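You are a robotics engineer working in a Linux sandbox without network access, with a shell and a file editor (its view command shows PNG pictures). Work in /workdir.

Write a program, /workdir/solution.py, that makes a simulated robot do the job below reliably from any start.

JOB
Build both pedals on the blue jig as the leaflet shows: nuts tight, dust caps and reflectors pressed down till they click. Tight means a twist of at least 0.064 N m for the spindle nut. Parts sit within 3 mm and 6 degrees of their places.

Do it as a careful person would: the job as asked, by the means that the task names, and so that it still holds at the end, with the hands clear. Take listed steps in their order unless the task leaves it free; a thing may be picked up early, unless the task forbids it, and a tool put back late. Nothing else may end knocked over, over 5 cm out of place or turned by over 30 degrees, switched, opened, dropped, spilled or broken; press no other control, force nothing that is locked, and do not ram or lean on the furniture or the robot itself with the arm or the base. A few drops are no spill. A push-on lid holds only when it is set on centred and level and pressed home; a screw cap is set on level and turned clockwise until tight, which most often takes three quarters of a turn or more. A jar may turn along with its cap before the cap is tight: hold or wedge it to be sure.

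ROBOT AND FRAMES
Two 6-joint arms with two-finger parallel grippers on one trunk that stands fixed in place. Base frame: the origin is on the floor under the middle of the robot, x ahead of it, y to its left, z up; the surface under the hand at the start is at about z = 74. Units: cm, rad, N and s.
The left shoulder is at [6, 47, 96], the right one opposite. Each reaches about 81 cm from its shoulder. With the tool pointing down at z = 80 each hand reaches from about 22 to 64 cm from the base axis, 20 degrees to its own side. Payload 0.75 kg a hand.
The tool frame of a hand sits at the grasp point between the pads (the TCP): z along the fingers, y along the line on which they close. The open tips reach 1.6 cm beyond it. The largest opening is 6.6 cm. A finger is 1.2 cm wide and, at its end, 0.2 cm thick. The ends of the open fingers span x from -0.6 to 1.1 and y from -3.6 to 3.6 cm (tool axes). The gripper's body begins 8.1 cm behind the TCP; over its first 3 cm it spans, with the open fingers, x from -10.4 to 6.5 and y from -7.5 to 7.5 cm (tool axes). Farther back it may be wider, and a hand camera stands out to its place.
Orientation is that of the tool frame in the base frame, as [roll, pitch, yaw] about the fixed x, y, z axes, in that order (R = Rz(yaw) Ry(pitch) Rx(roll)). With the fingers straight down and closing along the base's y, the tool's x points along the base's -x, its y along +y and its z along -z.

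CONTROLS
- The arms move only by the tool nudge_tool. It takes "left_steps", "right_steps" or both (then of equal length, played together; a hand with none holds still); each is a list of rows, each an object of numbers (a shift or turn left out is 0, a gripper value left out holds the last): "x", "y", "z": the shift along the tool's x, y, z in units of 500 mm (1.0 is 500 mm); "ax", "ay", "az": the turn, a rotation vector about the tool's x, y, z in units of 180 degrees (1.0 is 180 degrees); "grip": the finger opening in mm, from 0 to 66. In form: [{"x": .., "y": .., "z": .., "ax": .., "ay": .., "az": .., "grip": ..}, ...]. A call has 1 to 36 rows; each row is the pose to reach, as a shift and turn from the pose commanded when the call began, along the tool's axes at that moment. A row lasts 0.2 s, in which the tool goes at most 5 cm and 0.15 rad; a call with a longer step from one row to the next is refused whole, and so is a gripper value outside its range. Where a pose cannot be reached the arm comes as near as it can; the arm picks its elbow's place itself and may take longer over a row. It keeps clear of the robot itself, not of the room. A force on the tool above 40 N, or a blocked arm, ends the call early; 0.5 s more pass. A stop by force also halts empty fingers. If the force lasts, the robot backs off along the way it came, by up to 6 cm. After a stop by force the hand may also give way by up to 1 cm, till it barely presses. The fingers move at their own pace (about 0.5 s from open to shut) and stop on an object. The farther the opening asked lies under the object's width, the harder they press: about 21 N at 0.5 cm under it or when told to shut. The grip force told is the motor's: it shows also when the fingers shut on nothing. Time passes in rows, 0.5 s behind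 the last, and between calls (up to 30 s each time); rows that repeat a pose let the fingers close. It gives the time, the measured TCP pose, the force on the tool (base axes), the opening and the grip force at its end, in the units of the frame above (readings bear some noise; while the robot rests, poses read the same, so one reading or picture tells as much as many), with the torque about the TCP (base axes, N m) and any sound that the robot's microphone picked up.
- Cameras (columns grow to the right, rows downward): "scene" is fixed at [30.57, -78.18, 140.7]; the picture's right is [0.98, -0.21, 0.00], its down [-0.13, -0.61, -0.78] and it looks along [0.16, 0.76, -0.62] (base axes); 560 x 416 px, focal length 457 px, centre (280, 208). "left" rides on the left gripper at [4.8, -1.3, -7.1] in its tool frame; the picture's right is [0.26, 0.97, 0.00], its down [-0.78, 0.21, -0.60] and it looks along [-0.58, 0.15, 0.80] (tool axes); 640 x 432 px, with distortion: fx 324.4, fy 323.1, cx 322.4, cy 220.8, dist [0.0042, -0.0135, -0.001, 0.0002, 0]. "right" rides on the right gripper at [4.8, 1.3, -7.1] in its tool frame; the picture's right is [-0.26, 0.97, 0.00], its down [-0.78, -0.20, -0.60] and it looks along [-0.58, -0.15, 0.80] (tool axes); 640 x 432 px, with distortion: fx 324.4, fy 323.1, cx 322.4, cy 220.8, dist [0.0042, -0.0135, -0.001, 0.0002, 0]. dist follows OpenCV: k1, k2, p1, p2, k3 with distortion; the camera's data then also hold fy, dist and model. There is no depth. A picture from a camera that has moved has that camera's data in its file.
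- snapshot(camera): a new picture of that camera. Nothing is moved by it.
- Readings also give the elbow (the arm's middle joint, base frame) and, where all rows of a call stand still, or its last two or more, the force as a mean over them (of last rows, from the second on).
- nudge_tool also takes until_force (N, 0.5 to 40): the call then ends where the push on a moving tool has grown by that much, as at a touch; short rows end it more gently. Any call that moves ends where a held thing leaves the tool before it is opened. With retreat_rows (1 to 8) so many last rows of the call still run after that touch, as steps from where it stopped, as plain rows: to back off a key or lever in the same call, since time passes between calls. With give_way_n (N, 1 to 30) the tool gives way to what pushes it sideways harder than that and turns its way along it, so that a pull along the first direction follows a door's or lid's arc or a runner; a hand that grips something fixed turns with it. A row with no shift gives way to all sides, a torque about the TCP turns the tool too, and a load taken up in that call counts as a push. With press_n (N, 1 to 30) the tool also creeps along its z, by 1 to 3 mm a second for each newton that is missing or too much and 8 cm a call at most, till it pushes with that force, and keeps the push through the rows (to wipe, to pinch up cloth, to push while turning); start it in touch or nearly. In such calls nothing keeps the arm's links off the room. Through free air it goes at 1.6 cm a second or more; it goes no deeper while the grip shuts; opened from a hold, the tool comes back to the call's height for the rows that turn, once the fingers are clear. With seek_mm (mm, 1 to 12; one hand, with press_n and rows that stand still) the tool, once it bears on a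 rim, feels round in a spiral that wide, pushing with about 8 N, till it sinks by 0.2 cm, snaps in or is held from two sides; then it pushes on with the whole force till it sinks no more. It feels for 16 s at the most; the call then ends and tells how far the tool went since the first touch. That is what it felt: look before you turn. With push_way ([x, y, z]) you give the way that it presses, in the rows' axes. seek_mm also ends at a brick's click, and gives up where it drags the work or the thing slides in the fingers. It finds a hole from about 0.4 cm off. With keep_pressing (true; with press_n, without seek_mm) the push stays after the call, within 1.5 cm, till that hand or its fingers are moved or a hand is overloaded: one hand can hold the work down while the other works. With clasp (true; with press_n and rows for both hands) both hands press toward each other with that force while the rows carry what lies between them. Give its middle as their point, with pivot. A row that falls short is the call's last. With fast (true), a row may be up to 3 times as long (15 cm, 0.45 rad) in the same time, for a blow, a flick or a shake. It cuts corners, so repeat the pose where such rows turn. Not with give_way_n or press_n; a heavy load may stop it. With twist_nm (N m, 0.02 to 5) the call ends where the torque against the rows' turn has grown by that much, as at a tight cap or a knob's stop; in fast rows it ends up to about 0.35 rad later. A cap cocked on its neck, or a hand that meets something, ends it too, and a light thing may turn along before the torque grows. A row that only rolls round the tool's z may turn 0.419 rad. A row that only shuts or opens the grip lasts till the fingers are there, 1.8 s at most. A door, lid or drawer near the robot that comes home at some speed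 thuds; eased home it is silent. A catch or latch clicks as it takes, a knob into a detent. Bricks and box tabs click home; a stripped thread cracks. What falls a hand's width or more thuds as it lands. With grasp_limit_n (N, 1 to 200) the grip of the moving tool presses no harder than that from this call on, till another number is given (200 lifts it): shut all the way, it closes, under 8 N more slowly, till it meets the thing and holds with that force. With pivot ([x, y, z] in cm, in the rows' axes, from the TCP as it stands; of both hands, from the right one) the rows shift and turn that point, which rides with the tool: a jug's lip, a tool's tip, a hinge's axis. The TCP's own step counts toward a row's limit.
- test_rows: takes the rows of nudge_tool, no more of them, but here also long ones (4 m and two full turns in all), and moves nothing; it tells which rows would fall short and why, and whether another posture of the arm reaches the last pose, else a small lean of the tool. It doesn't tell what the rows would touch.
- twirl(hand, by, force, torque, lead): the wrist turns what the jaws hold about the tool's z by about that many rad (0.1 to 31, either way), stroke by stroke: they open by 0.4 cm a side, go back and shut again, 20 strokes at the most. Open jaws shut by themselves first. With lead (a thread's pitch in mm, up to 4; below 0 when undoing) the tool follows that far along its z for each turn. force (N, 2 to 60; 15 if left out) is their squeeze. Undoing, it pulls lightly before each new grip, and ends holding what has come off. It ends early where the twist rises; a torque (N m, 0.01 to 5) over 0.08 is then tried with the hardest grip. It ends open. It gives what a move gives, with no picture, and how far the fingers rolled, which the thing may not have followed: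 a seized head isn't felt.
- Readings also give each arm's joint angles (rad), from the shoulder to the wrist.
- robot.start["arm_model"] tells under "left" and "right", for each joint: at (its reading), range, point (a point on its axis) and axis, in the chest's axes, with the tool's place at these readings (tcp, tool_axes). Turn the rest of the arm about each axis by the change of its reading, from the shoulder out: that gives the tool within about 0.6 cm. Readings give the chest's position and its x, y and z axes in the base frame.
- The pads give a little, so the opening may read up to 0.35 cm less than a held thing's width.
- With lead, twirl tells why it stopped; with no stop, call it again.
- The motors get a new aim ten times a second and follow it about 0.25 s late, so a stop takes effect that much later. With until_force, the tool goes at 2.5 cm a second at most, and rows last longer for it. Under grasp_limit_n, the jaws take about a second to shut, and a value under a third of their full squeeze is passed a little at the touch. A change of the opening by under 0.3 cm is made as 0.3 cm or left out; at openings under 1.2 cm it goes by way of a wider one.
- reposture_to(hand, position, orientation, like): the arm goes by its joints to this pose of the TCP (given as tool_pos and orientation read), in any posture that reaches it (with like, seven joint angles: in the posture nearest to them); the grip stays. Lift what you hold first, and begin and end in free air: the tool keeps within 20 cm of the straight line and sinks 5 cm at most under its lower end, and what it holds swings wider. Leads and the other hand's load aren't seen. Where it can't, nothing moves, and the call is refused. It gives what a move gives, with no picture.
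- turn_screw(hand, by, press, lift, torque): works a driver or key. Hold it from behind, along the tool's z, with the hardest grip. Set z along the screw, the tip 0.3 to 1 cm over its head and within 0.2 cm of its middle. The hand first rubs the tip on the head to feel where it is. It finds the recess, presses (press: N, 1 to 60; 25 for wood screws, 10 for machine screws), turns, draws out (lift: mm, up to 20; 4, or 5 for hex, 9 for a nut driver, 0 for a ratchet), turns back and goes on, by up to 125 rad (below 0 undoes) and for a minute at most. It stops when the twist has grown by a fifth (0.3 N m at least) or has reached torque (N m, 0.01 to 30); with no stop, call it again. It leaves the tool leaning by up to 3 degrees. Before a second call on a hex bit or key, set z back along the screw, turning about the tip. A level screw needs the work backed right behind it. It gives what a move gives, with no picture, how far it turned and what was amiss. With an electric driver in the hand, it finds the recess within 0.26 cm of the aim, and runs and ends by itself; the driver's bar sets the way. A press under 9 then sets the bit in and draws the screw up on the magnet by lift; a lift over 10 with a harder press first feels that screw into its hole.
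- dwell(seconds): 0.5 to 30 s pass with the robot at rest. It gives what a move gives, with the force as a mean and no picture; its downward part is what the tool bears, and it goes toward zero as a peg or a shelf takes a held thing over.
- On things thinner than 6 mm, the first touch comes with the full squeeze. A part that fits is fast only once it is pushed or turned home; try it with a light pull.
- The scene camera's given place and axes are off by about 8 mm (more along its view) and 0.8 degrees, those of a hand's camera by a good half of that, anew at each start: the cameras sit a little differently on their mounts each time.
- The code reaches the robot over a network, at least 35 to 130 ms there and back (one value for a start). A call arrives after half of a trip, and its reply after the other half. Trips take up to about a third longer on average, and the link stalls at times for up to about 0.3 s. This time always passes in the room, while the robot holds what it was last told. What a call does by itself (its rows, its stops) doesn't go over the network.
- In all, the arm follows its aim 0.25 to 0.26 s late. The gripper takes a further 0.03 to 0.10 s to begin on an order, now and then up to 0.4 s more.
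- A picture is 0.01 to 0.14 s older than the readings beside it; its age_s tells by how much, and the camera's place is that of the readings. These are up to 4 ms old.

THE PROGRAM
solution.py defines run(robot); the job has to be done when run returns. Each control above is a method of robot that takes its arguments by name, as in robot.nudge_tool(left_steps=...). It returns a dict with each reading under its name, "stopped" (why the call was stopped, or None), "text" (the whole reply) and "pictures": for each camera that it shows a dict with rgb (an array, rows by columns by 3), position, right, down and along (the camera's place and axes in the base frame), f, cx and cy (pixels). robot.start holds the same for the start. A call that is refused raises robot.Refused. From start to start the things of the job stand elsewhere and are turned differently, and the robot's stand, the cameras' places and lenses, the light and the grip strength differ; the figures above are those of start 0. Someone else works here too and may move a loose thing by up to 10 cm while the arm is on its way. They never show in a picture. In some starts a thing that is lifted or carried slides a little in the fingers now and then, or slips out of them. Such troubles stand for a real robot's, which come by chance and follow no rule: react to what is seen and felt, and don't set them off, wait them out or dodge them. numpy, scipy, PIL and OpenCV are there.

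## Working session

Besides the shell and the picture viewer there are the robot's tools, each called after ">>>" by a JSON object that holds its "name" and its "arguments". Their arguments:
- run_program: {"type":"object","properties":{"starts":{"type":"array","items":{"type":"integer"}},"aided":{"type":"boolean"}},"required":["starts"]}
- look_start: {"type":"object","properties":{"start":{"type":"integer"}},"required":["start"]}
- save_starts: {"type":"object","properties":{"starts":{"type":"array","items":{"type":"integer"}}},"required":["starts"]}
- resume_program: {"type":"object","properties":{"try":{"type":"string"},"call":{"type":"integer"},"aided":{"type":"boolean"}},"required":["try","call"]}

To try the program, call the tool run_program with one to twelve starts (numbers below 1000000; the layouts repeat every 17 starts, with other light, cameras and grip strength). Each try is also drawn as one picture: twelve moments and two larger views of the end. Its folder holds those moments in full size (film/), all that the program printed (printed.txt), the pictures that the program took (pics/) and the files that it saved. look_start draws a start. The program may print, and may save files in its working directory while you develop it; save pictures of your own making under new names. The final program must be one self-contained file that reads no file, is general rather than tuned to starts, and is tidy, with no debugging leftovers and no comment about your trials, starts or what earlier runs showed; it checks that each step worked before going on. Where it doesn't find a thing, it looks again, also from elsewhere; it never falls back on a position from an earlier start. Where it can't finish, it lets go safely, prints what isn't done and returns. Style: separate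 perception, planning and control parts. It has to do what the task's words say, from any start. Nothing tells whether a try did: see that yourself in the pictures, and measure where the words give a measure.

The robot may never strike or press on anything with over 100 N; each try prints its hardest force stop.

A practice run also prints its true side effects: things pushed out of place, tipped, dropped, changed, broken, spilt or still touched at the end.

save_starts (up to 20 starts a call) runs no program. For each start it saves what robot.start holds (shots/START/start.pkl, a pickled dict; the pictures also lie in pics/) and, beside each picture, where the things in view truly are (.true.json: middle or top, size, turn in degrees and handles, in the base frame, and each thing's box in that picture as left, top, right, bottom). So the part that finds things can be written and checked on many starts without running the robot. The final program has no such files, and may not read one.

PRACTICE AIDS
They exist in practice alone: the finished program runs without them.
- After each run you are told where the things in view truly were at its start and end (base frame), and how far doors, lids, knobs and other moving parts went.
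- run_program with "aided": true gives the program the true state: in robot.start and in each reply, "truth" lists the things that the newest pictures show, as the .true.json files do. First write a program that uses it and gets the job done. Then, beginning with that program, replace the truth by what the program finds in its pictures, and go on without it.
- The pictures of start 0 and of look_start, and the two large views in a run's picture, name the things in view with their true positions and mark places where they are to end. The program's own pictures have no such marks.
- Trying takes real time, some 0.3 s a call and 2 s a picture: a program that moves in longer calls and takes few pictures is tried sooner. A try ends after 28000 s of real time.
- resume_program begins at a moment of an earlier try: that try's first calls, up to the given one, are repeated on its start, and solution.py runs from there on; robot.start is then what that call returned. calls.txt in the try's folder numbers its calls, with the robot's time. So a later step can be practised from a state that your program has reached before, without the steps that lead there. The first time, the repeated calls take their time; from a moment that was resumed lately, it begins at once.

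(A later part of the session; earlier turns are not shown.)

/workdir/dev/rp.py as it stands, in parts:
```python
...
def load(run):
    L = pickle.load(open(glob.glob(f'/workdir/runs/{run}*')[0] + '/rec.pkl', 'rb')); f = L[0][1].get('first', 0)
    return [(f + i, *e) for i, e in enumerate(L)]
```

View /workdir/runs/032_start7/film.png

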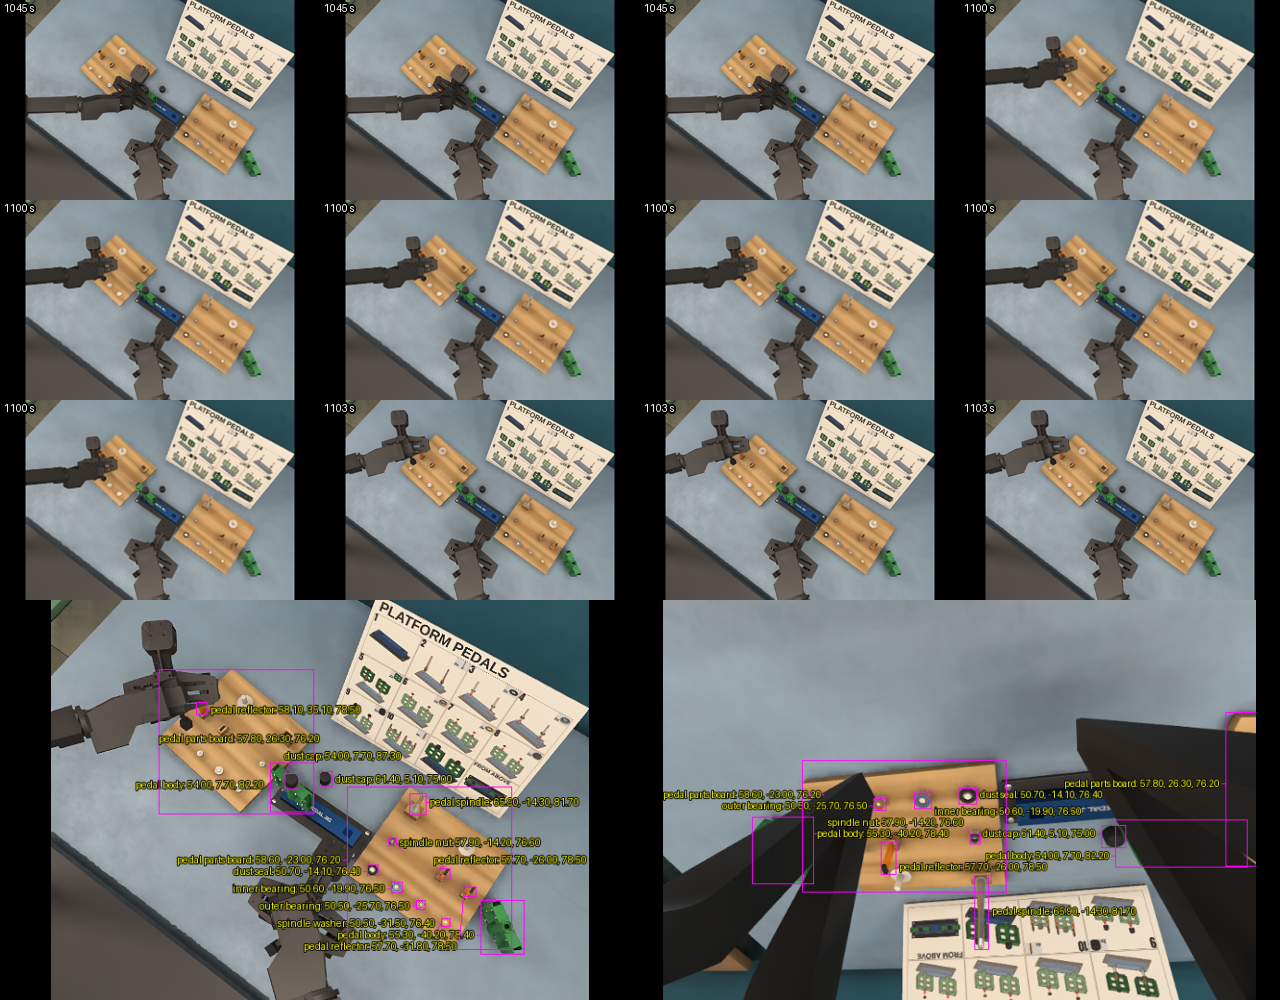

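```bash
cd /workdir && cut -c1-200 runs/031_start7/printed.txt | head -50; cat dev/rec.py; cat dev/e0.py
```

```text
-- taps
   #923 settled in 2 [ 0.31 -0.04  1.87]
   #924 look  [0.55 0.51 0.81]
     rel mm [  0.06   0.18 -58.56] [0.51 0.51 0.38] tilt [ 0.23 -1.12] body -96.28309609597666 F [ 1.8 -1.3 -0.4]
[ 0.3 -0.3  3.7] [ 0.17  0.2  -0.03]
   press 3 F [-1.1  2.9  7.7] off [ 1.9   3.53 -0.82] side [-0.1  -0.12] waist 8.595353285861695 -1.0427275282982302 None
   truth pedal reflector [54.7, 12.3, 83.2] -97.0 3 [80.0, 86.3]
   press 6 F [-0.6  1.8  9.2] off [ 1.68  4.13 -1.13] side [-0.22 -0.33] waist 17.339619009418715 -0.675592066376975 None
   truth pedal reflector [54.7, 12.3, 83.1] -97.0 3 [80.0, 86.3]
   press 9 F [-0.5  5.9 13.4] off [ 1.89  4.04 -1.43] side [-0.32 -0.58] waist 25.73184839591014 -2.717430582635942 None
   truth pedal reflector [54.7, 12.3, 83.1] -98.0 3 [80.0, 86.3]
   press 12 F [-0.9  6.6 15.1] off [ 3.13  3.47 -1.2 ] side [-0.43 -0.82] waist 35.6043836695189 -2.923002885146145 None
   truth pedal reflector [54.8, 12.2, 83.2] -98.0 3 [80.0, 86.3]
   press 12 F [ 0.   7.  15.9] off [ 3.03  3.49 -1.21] side [-0.62 -1.03] waist 40.440243688796954 -3.427513717708918 None
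   truth pedal reflector [54.8, 12.2, 83.2] -98.0 3 [80.0, 86.3]
   press 12 F [-1.   6.7 15.7] off [ 3.03  3.59 -1.21] side [-0.8  -1.24] waist 45.49735223730966 -2.9376725995125295 None
   truth pedal reflector [54.8, 12.2, 83.1] -98.0 3 [80.0, 86.3]
   press 12 F [-0.5  7.4 16.6] off [ 2.93  3.49 -1.21] side [-0.98 -1.45] waist 50.16181144599774 -3.451897807859282 None
   truth pedal reflector [54.8, 12.2, 83.2] -99.0 3 [80.0, 86.3]
   press 12 F [ 1.   6.8 17.2] off [ 2.31  3.2  -1.23] side [-1.16 -1.66] waist 53.75212627062442 -3.672532427497527 None
   truth pedal reflector [54.7, 12.2, 83.2] -99.0 2 [80.0, 86.3]
   press 15 F [-0.3  8.4 19.3] off [ 1.4   2.83 -1.05] side [-1.3  -1.86] waist 59.737207208571675 -4.0101321593051855 None
   truth pedal reflector [54.7, 12.2, 83.2] -99.0 2 [80.1, 86.3]
   press 18 F [ 2.3  7.6 22.8] off [ 1.22  2.41 -0.95] side [-1.38 -2.03] waist 66.09646886118503 -4.510080256047212 None
   truth pedal reflector [54.7, 12.1, 83.2] -99.0 2 [80.1, 86.3]
   press 21 F [ 2.2  8.  26.3] off [ 1.12  1.88 -0.75] side [-1.45 -2.17] waist 72.2470266063896 -4.671643415458264 None
   truth pedal reflector [54.7, 12.1, 83.2] -99.0 1 [80.1, 86.3]
   press 24 F [ 0.5 11.5 28.5] off [ 1.23  1.53 -0.64] side [-1.52 -2.28] waist 79.08095361644696 -5.802389229954797 None
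   truth pedal reflector [54.7, 12.0, 83.2] -99.0 1 [80.1, 86.3]
   press 27 F [ 1.7 12.  31.4] off [ 1.04  1.36 -0.55] side [-1.59 -2.37] waist 84.43012516419823 -6.458748846144642 None
   truth pedal reflector [54.7, 12.0, 83.2] -99.0 1 [80.1, 86.3]
   press 30 F [ 3.  11.2 34.1] off [ 0.94  1.46 -0.65] side [-1.66 -2.46] waist 90.66596468891386 -6.512864967789431 None
   truth pedal reflector [54.7, 12.0, 83.2] -99.0 1 [80.1, 86.3]
   truth pedal reflector [54.7, 12.0, 83.3] -99.0 0 [80.2, 86.4]
   #957 look  [0.71 0.74 0.74]
     rel mm [  0.05   0.17 -58.58] [0.51 0.52 0.37] tilt [ 0.22 -1.15] body -98.83364101170123 F [-0.3 -0.5 -1.9]
== checkpoint taps call 957


# ---- development only ----
import pickle, time, sys, types, os
class Recorder:
    def __init__(s, robot, first=0): s.r, s.start, s.Refused, s.log, s.first = robot, robot.start, robot.Refused, [('start', {}, robot.start)], first
    def __getattr__(s, name):
        if name.startswith('__'): raise AttributeError(name)
        def call(**kw):
            out = getattr(s.r, name)(**kw); s.log.append((name, kw, out))
            if out.get('stopped'): print('   #%d STOP %s' % (s.count, out['stopped']))
            for k in out:
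                if 'sound' in k or 'hear' in k or 'reach' in k or 'microphone' in k: print('   #%d %s: %s' % (s.count, k, out[k]))
            return out
        return call
    @property
    def count(s): return s.first + len(s.log) - 1
    def save(s): s.log[0][1]['first'] = s.first; pickle.dump(s.log, open('rec.pkl', 'wb'))
np.set_printoptions(suppress=True, precision=2, linewidth=200)
class _P(pickle.Pickler):
    def persistent_id(s, o):
        if isinstance(o, Recorder): return 'robot'
        if isinstance(o, type) and globals().get(o.__name__) is o and o.__module__ == Belief.__module__: return 'class ' + o.__name__
        for k, v in SHAPES.items():
            if o is v: return 'shape ' + k
def checkpoint(name, robot, state):
    with open(f'ck_{name}.pkl', 'wb') as f: pickle.dump(robot.count, f); _P(f).dump(state)
    print(f'== checkpoint {name} call {robot.count}')
def restore(path, robot):
    class U(pickle.Unpickler):
        def persistent_load(s, k): return robot if k == 'robot' else globals()[k[6:]] if k.startswith('class') else SHAPES[k[6:]]
    with open(path, 'rb') as f:
        n = pickle.load(f)
        if robot is not None: robot.first = n
        w = U(f).load()
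    if hasattr(w, 'h2'):
        w.jig.shape, w.tray.shape = jig_shape(), tray_shape(1)
        for hh in (w.h, w.h2):
            for t, k in zip(hh.fingers, (-1, 1)): t.shape = finger_shape(k)
    return w
def draw(view, name, wire=()):
    sc = 2; im = cv2.resize(((view.rgb / 255.) ** 0.75 * 255).astype(np.uint8), None, fx=sc, fy=sc, interpolation=cv2.INTER_CUBIC); zero = view.belief.zero()
    for o in view.outlines(list(wire), zero, 4.0) if wire else []:
        for p in view._motion(o, zero)[0]: cv2.circle(im, tuple((((p + .5) * sc - .5) * 16).astype(int).tolist()), 12, (0, 255, 255), -1, cv2.LINE_AA, 4)
    os.makedirs('v', exist_ok=True); cv2.imwrite(f'v/{name}.jpg', im[..., ::-1])
def tool_axes(azimuth, tilt, roll=math.pi): return rz(azimuth) @ ry(math.pi - tilt) @ rz(roll)
def tray_pose(truth, s):
    names = {'dust seal': (0, -8.7), 'inner bearing': (0, -2.9), 'outer bearing': (0, 2.9), 'spindle washer': (0, 8.7), 'pedal spindle': (15.2, -8.7)}
    A, B = [], []
    for t in truth:
        if t['name'] in names and t['centre'][1] * s > 0: A.append(np.array(names[t['name']]) * [1, s]); B.append(t['centre'][:2])
    A, B = np.array(A), np.array(B); a, b = A - A.mean(0), B - B.mean(0)
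    R = rz(math.atan2(np.sum(a[:, 0] * b[:, 1] - a[:, 1] * b[:, 0]), np.sum(a * b)))
    return pose(np.r_[B.mean(0) - R[:2, :2] @ A.mean(0), 75.4], R)
class W:
    def __init__(s, robot):
        s.robot = robot; b = s.belief = Belief(); truth = robot.start['truth']
        s.h = Hand(b, 'left', robot.start); s.a = Arm(robot, s.h); s.h2 = Hand(b, 'right', robot.start); s.a2 = Arm(robot, s.h2)
        s.jig = Thing(b, 'jig', jig_shape(), None, pose([54, 1, TABLE]), spread([.5, .5, .01], [.01, .01, .5]))
        s.tray = Thing(b, 'tray', tray_shape(1), None, tray_pose(truth, 1), spread([.5, .5, .01], [.01, .01, 2]))
        s.p = {}
        for n, at in TRAY_PLACES.items():
            R = rz({'nut': 30, 'reflector 1': 90, 'reflector 2': 90}.get(n, 0) * DEG)
            s.p[n] = Thing(b, n, SHAPES[n.strip(' 12')], s.tray, pose(at, R), spread([.06, .06, .02], [.5, .5, 2]))
        s.p['body'] = Thing(b, 'body', SHAPES['body'], None, pose([50.5, 46.3, TABLE], rz(-74 * DEG)), spread([.5, .5, .01], [.1, .1, 3]))
        s.p['cap'] = Thing(b, 'cap', SHAPES['cap'], None, pose([40.9, 16.4, TABLE]), spread([.5, .5, .01], [.1, .1, 3]))
    def look(s, *groups, h=None, tag=''):
        h = h or s.h; pic = s.robot.snapshot(camera=h.name)['pictures'][h.name]
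        h.moved_to(camera_pose(pic) @ inverse(h.mount)); things = [s.jig, s.tray, *s.p.values(), *h.fingers]
        v = View(pic, h.camera, things); sup = [v.fit(h.fingers)] + [v.fit(g) for g in groups]
        draw(v, '%03d' % s.robot.count, things); print('   #%d look %s' % (s.robot.count, tag), np.array(sup))
        return v
    def truth(s, name):
        pic = s.robot.snapshot(camera='scene')
        for t in pic.get('truth', []):
            if name in t['name'] and t['centre'][1] > -3: print('   truth', t['name'], t['centre'], t['yaw'], t['tilt'], t['foot_top_z'])
    def az(s, p, d=20): return math.atan2(p[1] - s.h.shoulder[1], p[0] - s.h.shoulder[0]) + d * DEG * s.h.side
    def settle(s, target, point, tol=.06, tolz=.12, n=6):
        for k in range(n + 1):
            T = target(); e = apply(T, point) - apply(s.h.tool.pose, point)
            if (np.hypot(*e[:2]) < tol and abs(e[2]) < tolz) or k == n: break
            s.a.edge(point, .7 * e[:2], -.7 * e[2] if abs(e[2]) > tolz else 0)
        print('   #%d settled in %d' % (s.robot.count, k), e * 10)
    def lower(s, part, frame, at, floor, press=1.1, n=14, wig=.15):
        for k in range(n):
            loc = part.seen_from(frame)[0][:3, 3] - at; point = part.local[:3, 3]; e = -frame.pose[:3, :3] @ loc; pr = s.a.pressing(point)
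            print('   #%d lower' % s.robot.count, loc * 10, 'press %.1f' % (pr * 10), s.h.force)
            if loc[2] < floor: return True
            s.a.edge(point, .7 * e[:2], np.clip(press - pr, 0, .3), wig if pr > press - .15 else 0)
    def pick(s, part, at, G, axes, opening, groups, force=None, up=4):
        h, a = s.h, s.a
        def target(dz=0): return pose(apply(part.pose, at) - axes @ G + [0, 0, dz], axes)
        s.go(target(up + 3), grip=opening); s.look(*groups)
        a.move(target(up / 2 + .5)); s.look(*groups)
        a.move(target(.5), step=1); a.move(target(), step=.5); s.settle(target, G, .08, .08); s.look(*groups); s.settle(target, G, .08, .08)
        a.grip(0, 2, **({'grasp_limit_n': force} if force else {})); print('   gap', h.gap, h.squeeze)
        part.loosen(spread([.05, .1, .03], 1.5), rz(math.atan2(axes[1, 2], axes[0, 2]))); part.attach(h.tool)
        loc, J = part.seen_from(h.tool); pt = loc[:3, :3] @ at
        s.belief.observe(J[1] - (skew(pt) @ J[3:])[1], -apply(loc, at)[1], .02)
        s.look([part]); print('   in hand', apply(part.local, at), part.doubt(h.tool))
    def go(s, T, z=96, grip=None):
        h, a = s.h, s.a
        if h.tool.position[2] < z - 1: a.move(shifted(h.tool.pose, [0, 0, z - h.tool.position[2]]))
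        up = shifted(T, [0, 0, max(0, z - T[2, 3])]); assert h.reaches(up) and h.reaches(T), (h.joints_for(up), h.joints_for(T))
        a.follow(a.arc(h.joints_for(up)), grip=grip)
        if up[2, 3] > T[2, 3]: a.move(T)
    def upright(s, part, at, yaw):
        return s.carry(part, pose(at, rz(yaw)))
    def carry(s, part, goal, dz=0):
        """tool pose that puts the part at goal"""
        return shifted(goal @ inverse(inverse(s.h.tool.pose) @ part.pose), [0, 0, dz])
def stages(robot, todo, resume=None):
    robot = Recorder(robot)
    try:
        w = restore(resume, robot) if resume else W(robot)
        robot.log[0][1]['cmd0'] = dict(left=w.a.command, right=w.a2.command)
        for f in todo: print('--', f.__name__); f(w); checkpoint(f.__name__, robot, w)
    finally: robot.save()
```

```bash
cd /workdir && cat > tmp/g.py <<'E'
import pickle,glob,re,collections
for r in sorted(glob.glob('runs/0[23]*/rec.pkl')):
    try: log=pickle.load(open(r,'rb'))
    except Exception as e: print(r,e); continue
    first=log[0][1].get('first',0); keys=collections.Counter()
    for i,(n,kw,o) in enumerate(log):
        for k in o:
            if not k.startswith(('left_','right_','chest','clock','text','stopped','pictures','truth')): keys[k]+=1; print(r,first+i,n,k,str(o[k])[:100]) if k!='arm_model' else 0
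        t=o.get('text','')
        if re.search('click|snap|heard|thud|sound',t): print('   TEXT',r,first+i,[l for l in t.split('\n') if re.search('click|snap|heard|thud|sound',l)])
E
python tmp/g.py | cut -c1-220 | tail -40; grep -n . runs/030_start7/calls.txt | sed -n '845,900p' | cut -c1-150
```

```text
runs/031_start7/rec.pkl 954 nudge_tool stops so far 1, the hardest at 40 N
runs/031_start7/rec.pkl 955 nudge_tool left joints allow a turn about the tool's z of [4.189, -1.92]
runs/031_start7/rec.pkl 955 nudge_tool stops so far 1, the hardest at 40 N
runs/031_start7/rec.pkl 956 snapshot taken 
runs/031_start7/rec.pkl 957 snapshot taken 
runs/032_start7/rec.pkl 957 start stops so far 1, the hardest at 40 N
runs/032_start7/rec.pkl 957 start taken 
runs/032_start7/rec.pkl 958 nudge_tool left joints allow a turn about the tool's z of [4.014, -1.92]
runs/032_start7/rec.pkl 958 nudge_tool stops so far 1, the hardest at 40 N
runs/032_start7/rec.pkl 959 nudge_tool left joints allow a turn about the tool's z of [1.571, -4.363]
runs/032_start7/rec.pkl 959 nudge_tool stops so far 1, the hardest at 40 N
runs/032_start7/rec.pkl 960 snapshot taken 
runs/032_start7/rec.pkl 961 nudge_tool left joints allow a turn about the tool's z of [1.92, -4.189]
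runs/032_start7/rec.pkl 961 nudge_tool stops so far 1, the hardest at 40 N
runs/032_start7/rec.pkl 962 snapshot taken 
runs/032_start7/rec.pkl 963 nudge_tool left joints allow a turn about the tool's z of [1.396, -4.712]
runs/032_start7/rec.pkl 963 nudge_tool stops so far 1, the hardest at 40 N
runs/032_start7/rec.pkl 964 snapshot taken 
runs/032_start7/rec.pkl 965 nudge_tool left joints allow a turn about the tool's z of [1.396, -4.538]
runs/032_start7/rec.pkl 965 nudge_tool stops so far 1, the hardest at 40 N
runs/032_start7/rec.pkl 966 nudge_tool left joints allow a turn about the tool's z of [1.396, -4.538]
runs/032_start7/rec.pkl 966 nudge_tool stops so far 1, the hardest at 40 N
runs/032_start7/rec.pkl 967 nudge_tool left joints allow a turn about the tool's z of [1.571, -4.538]
runs/032_start7/rec.pkl 967 nudge_tool stops so far 1, the hardest at 40 N
runs/032_start7/rec.pkl 968 nudge_tool left joints allow a turn about the tool's z of [1.222, -4.712]
runs/032_start7/rec.pkl 968 nudge_tool stops so far 1, the hardest at 40 N
runs/032_start7/rec.pkl 969 snapshot taken 
runs/032_start7/rec.pkl 970 nudge_tool left joints allow a turn about the tool's z of [1.396, -4.712]
runs/032_start7/rec.pkl 970 nudge_tool stops so far 1, the hardest at 40 N
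runs/032_start7/rec.pkl 971 nudge_tool left joints allow a turn about the tool's z of [1.571, -4.538]
runs/032_start7/rec.pkl 971 nudge_tool stops so far 1, the hardest at 40 N
runs/032_start7/rec.pkl 972 nudge_tool left joints allow a turn about the tool's z of [4.363, -1.571]
runs/032_start7/rec.pkl 972 nudge_tool stops so far 1, the hardest at 40 N
runs/032_start7/rec.pkl 973 nudge_tool left joints allow a turn about the tool's z of [4.538, -1.571]
runs/032_start7/rec.pkl 973 nudge_tool stops so far 1, the hardest at 40 N
runs/032_start7/rec.pkl 974 nudge_tool left joints allow a turn about the tool's z of [4.712, -1.222]
runs/032_start7/rec.pkl 974 nudge_tool stops so far 1, the hardest at 40 N
runs/032_start7/rec.pkl 975 snapshot taken 
runs/032_start7/rec.pkl 976 nudge_tool left joints allow a turn about the tool's z of [4.363, -1.571]
runs/032_start7/rec.pkl 976 nudge_tool stops so far 1, the hardest at 40 N
845:845 1001.8 s snapshot
846:846 1002.3 s snapshot
847:847 1003.3 s nudge_tool
848:848 1004.3 s nudge_tool
849:849 1005.5 s nudge_tool
850:850 1006.3 s nudge_tool
851:851 1007.3 s nudge_tool
852:852 1008.0 s nudge_tool
853:853 1008.8 s nudge_tool
854:854 1009.6 s nudge_tool
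855:855 1010.5 s nudge_tool
856:856 1010.6 s snapshot
857:857 1012.6 s nudge_tool
858:858 1013.4 s nudge_tool
859:859 1013.5 s snapshot
860:860 1014.4 s nudge_tool
861:861 1014.5 s snapshot
862:862 1015.3 s nudge_tool
863:863 1015.4 s snapshot
864:864 1016.2 s nudge_tool
865:865 1016.3 s snapshot
866:866 1017.0 s nudge_tool
867:867 1017.1 s snapshot
868:868 1018.1 s nudge_tool
869:869 1018.2 s snapshot
870:870 1019.0 s nudge_tool
871:871 1019.1 s snapshot
872:872 1019.9 s nudge_tool
873:873 1019.9 s snapshot
874:874 1020.7 s nudge_tool
875:875 1020.8 s snapshot
876:876 1021.7 s nudge_tool
877:877 1021.8 s snapshot
878:878 1022.6 s nudge_tool
879:879 1022.7 s snapshot
880:880 1023.5 s nudge_tool
881:881 1023.5 s snapshot
882:882 1024.3 s nudge_tool
883:883 1024.4 s snapshot
884:884 1025.2 s nudge_tool
885:885 1025.3 s snapshot
886:886 1026.1 s nudge_tool
887:887 1026.1 s snapshot
888:888 1026.9 s nudge_tool
889:889 1027.0 s snapshot
890:890 1028.2 s nudge_tool
891:891 1029.2 s nudge_tool
892:892 1029.3 s snapshot
893:893 1029.4 s snapshot
894:894 1030.8 s nudge_tool
895:895 1032.0 s nudge_tool
896:896 1033.4 s nudge_tool
897:897 1034.2 s nudge_tool
898:898 1035.0 s nudge_tool
899:899 1035.0 s snapshot
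900:900 1036.8 s nudge_tool
```

```bash
cd /workdir && cut -c1-200 runs/029_start7/printed.txt | head -40;  cut -c1-200 runs/028_start7/printed.txt | tail -40
```

```text
-- cap_on
   press 0 F [-0.3 -1.3  6.7] off [-1.18 -0.85  0.41] gap 2.54 None
   press 4 F [ 0.5 -0.8 11. ] off [-0.37 -0.77  0.25] gap 2.54 None
   press 8 F [ 0.6 -0.9 14.7] off [-0.57 -0.03 -0.17] gap 2.54 None
   press 12 F [ 0.3 -0.6 19.4] off [-0.67 -0.04 -0.26] gap 2.5 None
   press 16 F [ 0.4 -1.5 21.1] off [-0.67  0.06 -0.37] gap 2.54 None
   press 20 F [ 0.  -1.5 26.2] off [-0.67 -0.08 -0.74] gap 2.54 None
   press 24 F [ 0.  -0.2 28.1] off [-0.77  0.03 -0.87] gap 2.54 None
   #795 STOP stopped in row 1 (left hand): the force on the tool passed its limit at 40 N (the readings are from after the stop); the commanded pose is now the measured one
   press 28 F [ 2.9 -2.6  1.8] off [-2.29  0.94 -9.89] gap 2.46 None
   truth dust cap [54.0, 7.7, 87.4] -42.0 0 [86.4, 88.4]
   truth dust cap [61.4, 5.1, 75.0] -65.0 0 [74.0, 76.0]
   #801 look  [0.8  0.75 0.85]
     rel mm [  0.11   0.23 -12.07] tilt [0.47 1.7 ] sp [-0.79 -0.47] F [ 0.9 -0.5 -3.8]
== checkpoint cap_on call 801
-- reflector
   #806 look  [0.9  0.89]
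   #808 look  [0.91 0.87]
   #813 settled in 3 [-0.04  0.57 -0.56]
   #814 look  [0.91 0.91]
   #817 settled in 3 [ 0.08 -0.18  0.74]
   gap 0.39 33.2
   #819 look  [0.77 0.73]
   in hand [0.39 0.   1.08] [0.05 0.02 0.05 0.01 0.01 0.01]
   #821 look  [0.78 0.82]
   truth pedal reflector [57.3, 29.4, 81.0] -97.0 1 [77.9, 84.1]
   truth pedal reflector [58.1, 35.1, 78.5] -97.0 0 [75.4, 81.6]
[[-0.01  0.01  1.  ]
 [57.47 29.53 77.92]]
   #826 look  [0.59 0.67 0.88]
     rel mm [-0.2  -2.27 12.91] [0.34 0.68 0.64] tilt [-0.1   0.82] body -104.5467057444907 F [-0.3 -1.1  1.3]
   #828 look  [0.65 0.72 0.74]
     rel mm [ 1.31 -3.27  3.13] [0.32 0.57 0.58] tilt [-0.12  1.  ] body -104.333613973277 F [ 0.4 -0.4  1.5]
== checkpoint reflector call 828
-- reflector_in
   #832 look  [0.71 0.67 0.71]
     rel mm [ 0.34  0.83 -8.88] [0.16 0.57 0.53] tilt [-0.6   0.04] body -101.11990924719352 F [-2.   2.4  1.5]
   #834 look  [0.81 0.65 0.72]
     rel mm [ -0.57   0.36 -21.69] [0.14 0.48 0.43] tilt [-0.22  0.06] body -99.00703911757978 F [-3.6  2.6 -0.7]
   #836 look  [0.81 0.59 0.74]
   truth dust cap [61.4, 5.1, 75.0] -65.0 0 [74.0, 76.0]
11.6 [ 0.08  0.01 11.69] [ 0.7 -1.5  7.4]
   truth dust cap [53.9, 7.5, 87.7] -33.0 1 [86.6, 88.7]
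   truth dust cap [61.4, 5.1, 75.0] -65.0 0 [74.0, 76.0]
   #787 look  [0.9  0.69 0.82]
     rel mm [-1.52 -0.82 -9.1 ] tilt [-0.24  3.35] sp [-0.35 -1.06] F [ 0.7 -1.5  7.4]
== checkpoint cap call 787
-- cap_on
   press 5 F [ 3.  -2.7 13.7] [0.05, -0.05, 0.03] at [53.98  7.81 88.05] gap 2.54 []
   truth dust cap [53.8, 7.6, 87.6] -33.0 1 [86.6, 88.7]
   truth dust cap [61.4, 5.1, 75.0] -65.0 0 [74.0, 76.0]
   press 10 F [ 1.9 -3.3 17.3] [-0.09, -0.32, -0.02] at [53.88  8.   88.03] gap 2.54 []
   truth dust cap [53.7, 7.8, 87.6] -33.0 2 [86.5, 88.7]
   truth dust cap [61.4, 5.1, 75.0] -65.0 0 [74.0, 76.0]
   press 15 F [ 4.4 -3.9 23.3] [-0.01, -0.31, -0.02] at [53.75  8.25 87.97] gap 2.54 []
   truth dust cap [53.6, 8.0, 87.6] -32.0 5 [86.4, 88.7]
   truth dust cap [61.4, 5.1, 75.0] -65.0 0 [74.0, 76.0]
   press 20 F [ 2.4 -3.3 20.6] [-0.31, -0.24, -0.09] at [53.12  8.78 87.16] gap 2.5 []
   truth dust cap [53.1, 8.4, 87.4] -19.0 10 [86.1, 88.7]
   truth dust cap [61.4, 5.1, 75.0] -65.0 0 [74.0, 76.0]
   press 25 F [ 7.4 -7.6 32.6] [-0.56, -0.24, -0.1] at [52.84  8.84 87.1 ] gap 2.42 []
   truth dust cap [52.9, 8.5, 87.3] -19.0 10 [86.1, 88.6]
   truth dust cap [61.4, 5.1, 75.0] -65.0 0 [74.0, 76.0]
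   #798 STOP stopped in row 2 (left hand): the force on the tool passed its limit at 43 N (the readings are from after the stop); the commanded pose is now the measured one
   #798 heard: snap
   press 30 F [ 6.6 -4.3 -1.5] [-0.03, 0.34, 0.01] at [52.74  8.81 87.15] gap 2.46 [('stops so far', '1, the hardest at 43 N')]
   truth dust cap [52.9, 8.5, 87.4] -18.0 10 [86.2, 88.7]
   truth dust cap [61.4, 5.1, 75.0] -65.0 0 [74.0, 76.0]
   #801 STOP stopped in row 3 (left hand): the force on the tool passed its limit at 41 N (the readings are from after the stop); the commanded pose is now the measured one
   press 35 F [ 7.5 -5.8 -0.4] [-0.07, 0.22, 0.01] at [52.68  8.87 87.15] gap 2.46 [('stops so far', '2, the hardest at 43 N')]
   truth dust cap [52.8, 8.6, 87.4] -16.0 10 [86.2, 88.7]
   truth dust cap [61.4, 5.1, 75.0] -65.0 0 [74.0, 76.0]
   #804 look  [0.85 0.27 0.35]
     rel mm [-15.44  12.58 -18.81] tilt [ 1.42 -0.68] sp [-0.35 -1.06] F [ 7.5 -5.8 -0.4]
   press 0 F [ 2.7 -1.2  3.9] [0.0, 0.21, 0.0] at [52.69  8.85 87.16] gap 2.46 [('stops so far', '2, the hardest at 43 N')]
   truth dust cap [54.1, 7.8, 87.3] -16.0 0 [86.3, 88.3]
   truth dust cap [61.4, 5.1, 75.0] -65.0 0 [74.0, 76.0]
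   #809 look  [0.92 0.93 0.77]
     rel mm [  0.19   0.53 -11.8 ] tilt [-1.38  2.71] sp [-0.35  0.02] F [ 0.1  0.1 -2.6]
== checkpoint cap_on call 809
```

```bash
cd /workdir && cat src/p7_arm.py src/p5_hand.py
```

```text
# ======================================================================================
# Control: moving one soft arm
# ======================================================================================

def blend(start, end, share):
    """The pose that lies a share of the way from start to end."""
    rotation = turn(share * turn_vector(end[:3, :3] @ start[:3, :3].T)) @ start[:3, :3]
    return pose(start[:3, 3] + share * (end[:3, 3] - start[:3, 3]), rotation)


def steps_between(start, end, shift, angle):
    far = np.linalg.norm(end[:3, 3] - start[:3, 3]) / shift
    return max(1, math.ceil(max(far, np.linalg.norm(turn_vector(end[:3, :3] @ start[:3, :3].T)) / angle)))


class Arm:
    """Moves a hand. Every joint trails its command by its sag and friction, so the command leads it by that much."""

    STIFFNESS = np.array([260.0, 260.0, 285.0, 77.0, 120.0, 10.0])

    def __init__(self, robot, hand):
        self.robot, self.hand, self.kinematics = robot, hand, hand.kinematics
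        self.command = hand.read_pose
        self.heading = np.zeros(6)
        self.learned = {-1: np.zeros(6), 1: np.zeros(6)}
        self.reply = {}

    def _band(self, q, heading):
        """The lead at which each joint starts to move in its heading; for a heading of 0, its sag."""
        _, points, lines = self.kinematics.forward(q)
        centres = np.array([points[2] / 2, (points[2] + points[3]) / 2, points[3] + 8 * self.kinematics.sign * lines[5]])
        shoulder = np.sum(np.cross(centres, -EZ) @ lines[1]) * 0.088
        elbow = np.sum(np.cross(centres[1:] - points[2], -EZ) @ lines[2]) * 0.088
        sag = np.array([0, -2.4 - 2.25 * shoulder, -1.6 * elbow, 0, -3.5, 0]) / 1000
        friction = np.array([3, 6.5 + abs(shoulder), 6, 0.5, 0.7, 1]) / 1000
        ahead, back = (1 + heading) / 2, (1 - heading) / 2
        return sag + heading * friction + ahead * self.learned[1] + back * self.learned[-1]

    def _send(self, commands, grip, options):
        """Plays joint commands as rows; tells whether the call ran to its end."""
        poses = [self.command]
        for q in commands:
            last, target = poses[-1], shifted(self.kinematics.forward(q)[0], self.hand.shoulder)
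            count = steps_between(last, target, 4.8, 0.145)
            poses += [blend(last, target, (k + 1) / count) for k in range(count)]
        for first in range(1, len(poses), 36):
            rows = []
            for target in poses[first:first + 36]:
                local = inverse(self.command) @ target
                values = np.concatenate([local[:3, 3] / 50, turn_vector(local[:3, :3]) / math.pi])
                rows.append(dict(zip(('x', 'y', 'z', 'ax', 'ay', 'az'), map(float, values))))
                if grip is not None:
                    rows[-1]['grip'] = float(np.clip(10 * grip, 0, 66))
            self.reply = self.robot.nudge_tool(**{self.hand.name + '_steps': rows}, **options)
            self.hand.read(self.reply)
            self.command = target
            if self.reply['stopped'] or any('out of reach' in key for key in self.reply):
                self._take_up_command()
                return False
        return True

    def _take_up_command(self):
        """After a call that ended early the command is unknown, so it is set anew where the arm stands."""
        self.heading = np.zeros(6)
        self.swing_command(self.hand.joints + self._band(self.hand.joints, self.heading))

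    def swing_command(self, q):
        target = shifted(self.kinematics.forward(q)[0], self.hand.shoulder)
        self.reply = self.robot.reposture_to(
            hand=self.hand.name, position=target[:3, 3].tolist(), like=np.insert(q, 2, 0.0).tolist(),
            orientation=Rotation.from_matrix(target[:3, :3]).as_euler('xyz').tolist())
        self.hand.read(self.reply)
        self.command = target

    def follow(self, path, grip=None, rest=1, free=True, push=0, **options):
        """Takes the joints through a path of readings; in free air it learns from where they end."""
        start = previous = self.hand.joints
        commands = []
        for q in path:
            self.heading = np.where(np.abs(q - previous) > 2e-4, np.sign(q - previous), self.heading)
            commands.append(q + self._band(q, self.heading) + push)
            previous = q
        done = self._send(commands + commands[-1:] * rest, grip, options)
        if done and free:
            miss = np.clip(previous - self.hand.joints, -0.01, 0.01) * ((self.hand.joints - start) * self.heading > 0.01)
            for way in (-1, 1):
                self.learned[way] += np.where(self.heading == way, miss * [0.1, 0.3, 0.1, 0.03, 0.05, 0.03], 0)
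        return done

    @property
    def commanded(self):
        return self.kinematics.solve(shifted(self.command, -self.hand.shoulder))

    def line(self, target, step=2.5):
        """Joint readings along the straight way of the true tool to a pose."""
        start = self.hand.tool.pose
        count = steps_between(start, target, step, step * 0.045)
        return [self.hand.joints_for(blend(start, target, (k + 1) / count)) for k in range(count)]

    def arc(self, joints):
        """Joint readings along the way on which all joints turn evenly to others."""
        start = self.hand.joints
        count = math.ceil(np.abs(joints - start) @ [14, 12, 10, 6, 7, 6] + 0.01)
        return [start + (joints - start) * (k + 1) / count for k in range(count)]

    def move(self, target, step=2.5, **options):
        return self.follow(self.line(target, step), **options)

    def grip(self, opening, rows=1, **options):
        """Opens or shuts the fingers while the arm keeps its command."""
        return self._send([self.commanded] * rows, opening, options)

    def edge(self, point, across, down=0.0, wiggle=0.0):
        """One small step of a point of the tool, on top of the command. Waist and wrist take it across,
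        since they have little friction; the whole arm takes it down."""
        q, command = self.hand.joints, self.commanded
        jacobian = self.kinematics.jacobian(q, point)

        def sideways(shift):
            columns = jacobian[:2] * [1, 0, 0.15, 0.4, 1, 0]
            return columns.T @ np.linalg.solve(columns @ columns.T + np.eye(2), shift) * [1, 0, 0.15, 0.4, 1, 0]

        step = sideways(across)
        if down:
            sink = np.linalg.solve(jacobian.T @ jacobian + 0.002 * np.eye(6), -down * jacobian[2])
            self.heading = np.sign(sink)
            slack = (self._band(q, self.heading) - (command - q))[1] * self.heading[1]
            step += sink + np.eye(6)[1] * max(slack - 0.004, 0) * self.heading[1]
        loop = [sideways(wiggle * np.array([math.cos(a), math.sin(a)])) for a in np.arange(6) * math.pi / 3] if wiggle else []
        return self._send([command + step + extra for extra in loop + [0]], None, {})

    def pressing(self, point):
        """How far the command lies below a point of the tool, beyond what sag and friction take."""
        q = self.hand.joints
        return -self.kinematics.jacobian(q, point)[2] @ (self.commanded - q - self._band(q, self.heading))


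# ======================================================================================
# Perception: where the hands truly are
# ======================================================================================

class Kinematics:
    """An arm's joints and its tool pose, from the shoulder. side is 1 on the left and -1 on the right."""

    UPPER, FORE, HAND = np.array([5.955, 0, 30]), 30.0, 19.973
    LOW = np.array([-2.9, -1.75, 0.42, -2.95, 0.1, -2.98])
    HIGH = np.array([2.9, 1.19, 3.0, 2.95, 2.12, 2.98])

    def __init__(self, side):
        self.sign = -side

    def forward(self, q):
        """The tool's pose, and a point on each joint's axis with that axis."""
        waist = rz(self.sign * q[0])
        elbow = waist @ ry(q[1]) @ self.UPPER
        forearm = waist @ ry(q[1] + q[2])
        wrist = elbow + self.FORE * forearm[:, 2]
        rolled = forearm @ rz(self.sign * q[3])
        axes = rolled @ ry(q[4]) @ rz(self.sign * q[5])
        points = np.array([0 * EZ, 0 * EZ, elbow, wrist, wrist, wrist])
        lines = np.array([self.sign * EZ, waist[:, 1], waist[:, 1], self.sign * forearm[:, 2], rolled[:, 1],
                          self.sign * axes[:, 2]])
        return pose(wrist + self.HAND * axes[:, 2], axes), points, lines

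    def jacobian(self, q, offset=(0, 0, 0)):
        """Shift and turn per joint of a point that rides on the tool."""
        tool, points, lines = self.forward(q)
        return np.vstack([np.cross(lines, apply(tool, offset) - points).T, lines.T])

    def solve(self, tool):
        """The joint angles, elbow up, that bring the tool to a pose or stretch the arm toward it."""
        wrist = tool[:3, 3] - self.HAND * tool[:3, 2]
        upper, crank = math.hypot(*self.UPPER), math.atan2(self.UPPER[0], self.UPPER[2])
        bend = math.acos(min(1, max(-1, (wrist @ wrist - upper ** 2 - self.FORE ** 2) / (2 * upper * self.FORE))))
        waist = math.atan2(wrist[1], wrist[0])
        lean = math.atan2(math.hypot(*wrist[:2]), wrist[2])
        lean -= math.atan2(self.FORE * math.sin(bend), upper + self.FORE * math.cos(bend))
        m = (rz(waist) @ ry(lean + bend)).T @ tool[:3, :3]
        return np.array([self.sign * waist, lean - crank, bend + crank, self.sign * math.atan2(m[1, 2], m[0, 2]),
                         math.acos(min(1, max(-1, m[2, 2]))), self.sign * math.atan2(m[2, 1], -m[2, 0])])

    def allows(self, q):
        return bool(np.all(q > self.LOW) and np.all(q < self.HIGH))


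class Links:
    """The joints' readings with their unknown offsets, as a frame of the belief."""

    def __init__(self, base, kinematics):
        self.base, self.kinematics = base, kinematics
        self.reading, self.offsets = np.zeros(6), np.zeros(6)
        self.rows = base.belief.add(self, np.array([0.8, 0.8, 0.8, 2.0, 1.5, 4.0]) * DEG)

    def correct(self, delta):
        self.offsets = self.offsets + delta

    def placed(self, delta):
        above, jacobian = self.base.placed(delta)
        tool, points, lines = self.kinematics.forward(self.reading + self.offsets + delta[self.rows])
        lines = lines @ above[:3, :3].T
        jacobian[:, self.rows] = np.vstack([np.cross(apply(above, points), lines).T, lines.T])
        return above @ tool, jacobian

    @property
    def pose(self):
        return self.base.pose @ self.kinematics.forward(self.reading + self.offsets)[0]


def camera_pose(picture):
    axes = np.column_stack([picture['right'], picture['down'], picture['along']])
    return pose(picture['position'], Rotation.from_matrix(axes).as_matrix())


class Hand:
    """The true tool, fingers and camera of one arm, as the readings and the pictures tell them."""

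    SLACK = spread(0.05, 0.12)

    def __init__(self, belief, name, start):
        self.name, self.side = name, 1 if name == 'left' else -1
        self.kinematics = Kinematics(self.side)
        self.shoulder = np.array(start['arm_model'][name]['point'][1]) + start['chest position']
        self.links = Links(Frame(belief, None, pose(self.shoulder), spread(0.4, 0.4)), self.kinematics)
        self.flange = Frame(belief, self.links, pose(), spread(0.1, 0.2))
        self.tool = Frame(belief, self.flange, pose(), self.SLACK)
        self.mount = inverse(self._reading(start)) @ camera_pose(start['pictures'][name])
        self.camera = Frame(belief, self.tool, self.mount, spread(0.4, 0.4))
        self.fingers = [Thing(belief, 'finger', finger_shape(s), self.tool, pose(), spread(0, 0)) for s in (-1, 1)]
        self.read_pose, self.gap, self.squeeze, self.force = self._reading(start), 0.0, 0.0, np.zeros(3)
        self.read(start)

    def _reading(self, reply):
        return pose(reply[self.name + '_tool_pos'], Rotation.from_euler('xyz', reply[self.name + '_orientation']).as_matrix())

    def read(self, reply):
        self.gap, self.squeeze = reply[self.name + '_finger_gap'], reply[self.name + '_gripper_force']
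        self.force = np.array(reply[self.name + '_ft_force'], float)
        for finger, s in zip(self.fingers, (-1, 1)):
            finger.reset(self.tool, pose(EY * s * self.gap / 2), spread([0, 0.02, 0], 0))
        self.moved_to(self._reading(reply))

    def moved_to(self, reading):
        """Takes a new reading; what the last pictures told about the slack fades with the way gone."""
        way = np.linalg.norm(reading[:3, 3] - self.read_pose[:3, 3]) / 25 + 0.002
        way += np.linalg.norm(turn_vector(reading[:3, :3] @ self.read_pose[:3, :3].T))
        keep, tool = math.exp(-way), self.tool
        tool.local = pose(keep * tool.local[:3, 3], turn(keep * turn_vector(tool.local[:3, :3])))
        tool.belief.cov[tool.rows] *= keep
        tool.belief.cov[:, tool.rows] *= keep
        tool.loosen(self.SLACK * math.sqrt(1 - keep ** 2))
        self.read_pose = reading
        self.links.reading = self.kinematics.solve(shifted(reading, -self.shoulder))

    @property
    def joints(self):
        return self.links.reading

    def joints_for(self, tool):
        """The readings at which the true tool has a pose."""
        local = inverse(self.links.base.pose) @ tool @ inverse(self.flange.local @ self.tool.local)
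        return self.kinematics.solve(local) - self.links.offsets

    def tool_at(self, joints):
        local = self.kinematics.forward(joints + self.links.offsets)[0]
        return self.links.base.pose @ local @ self.flange.local @ self.tool.local

    def reaches(self, tool):
        return self.kinematics.allows(self.joints_for(tool))
```

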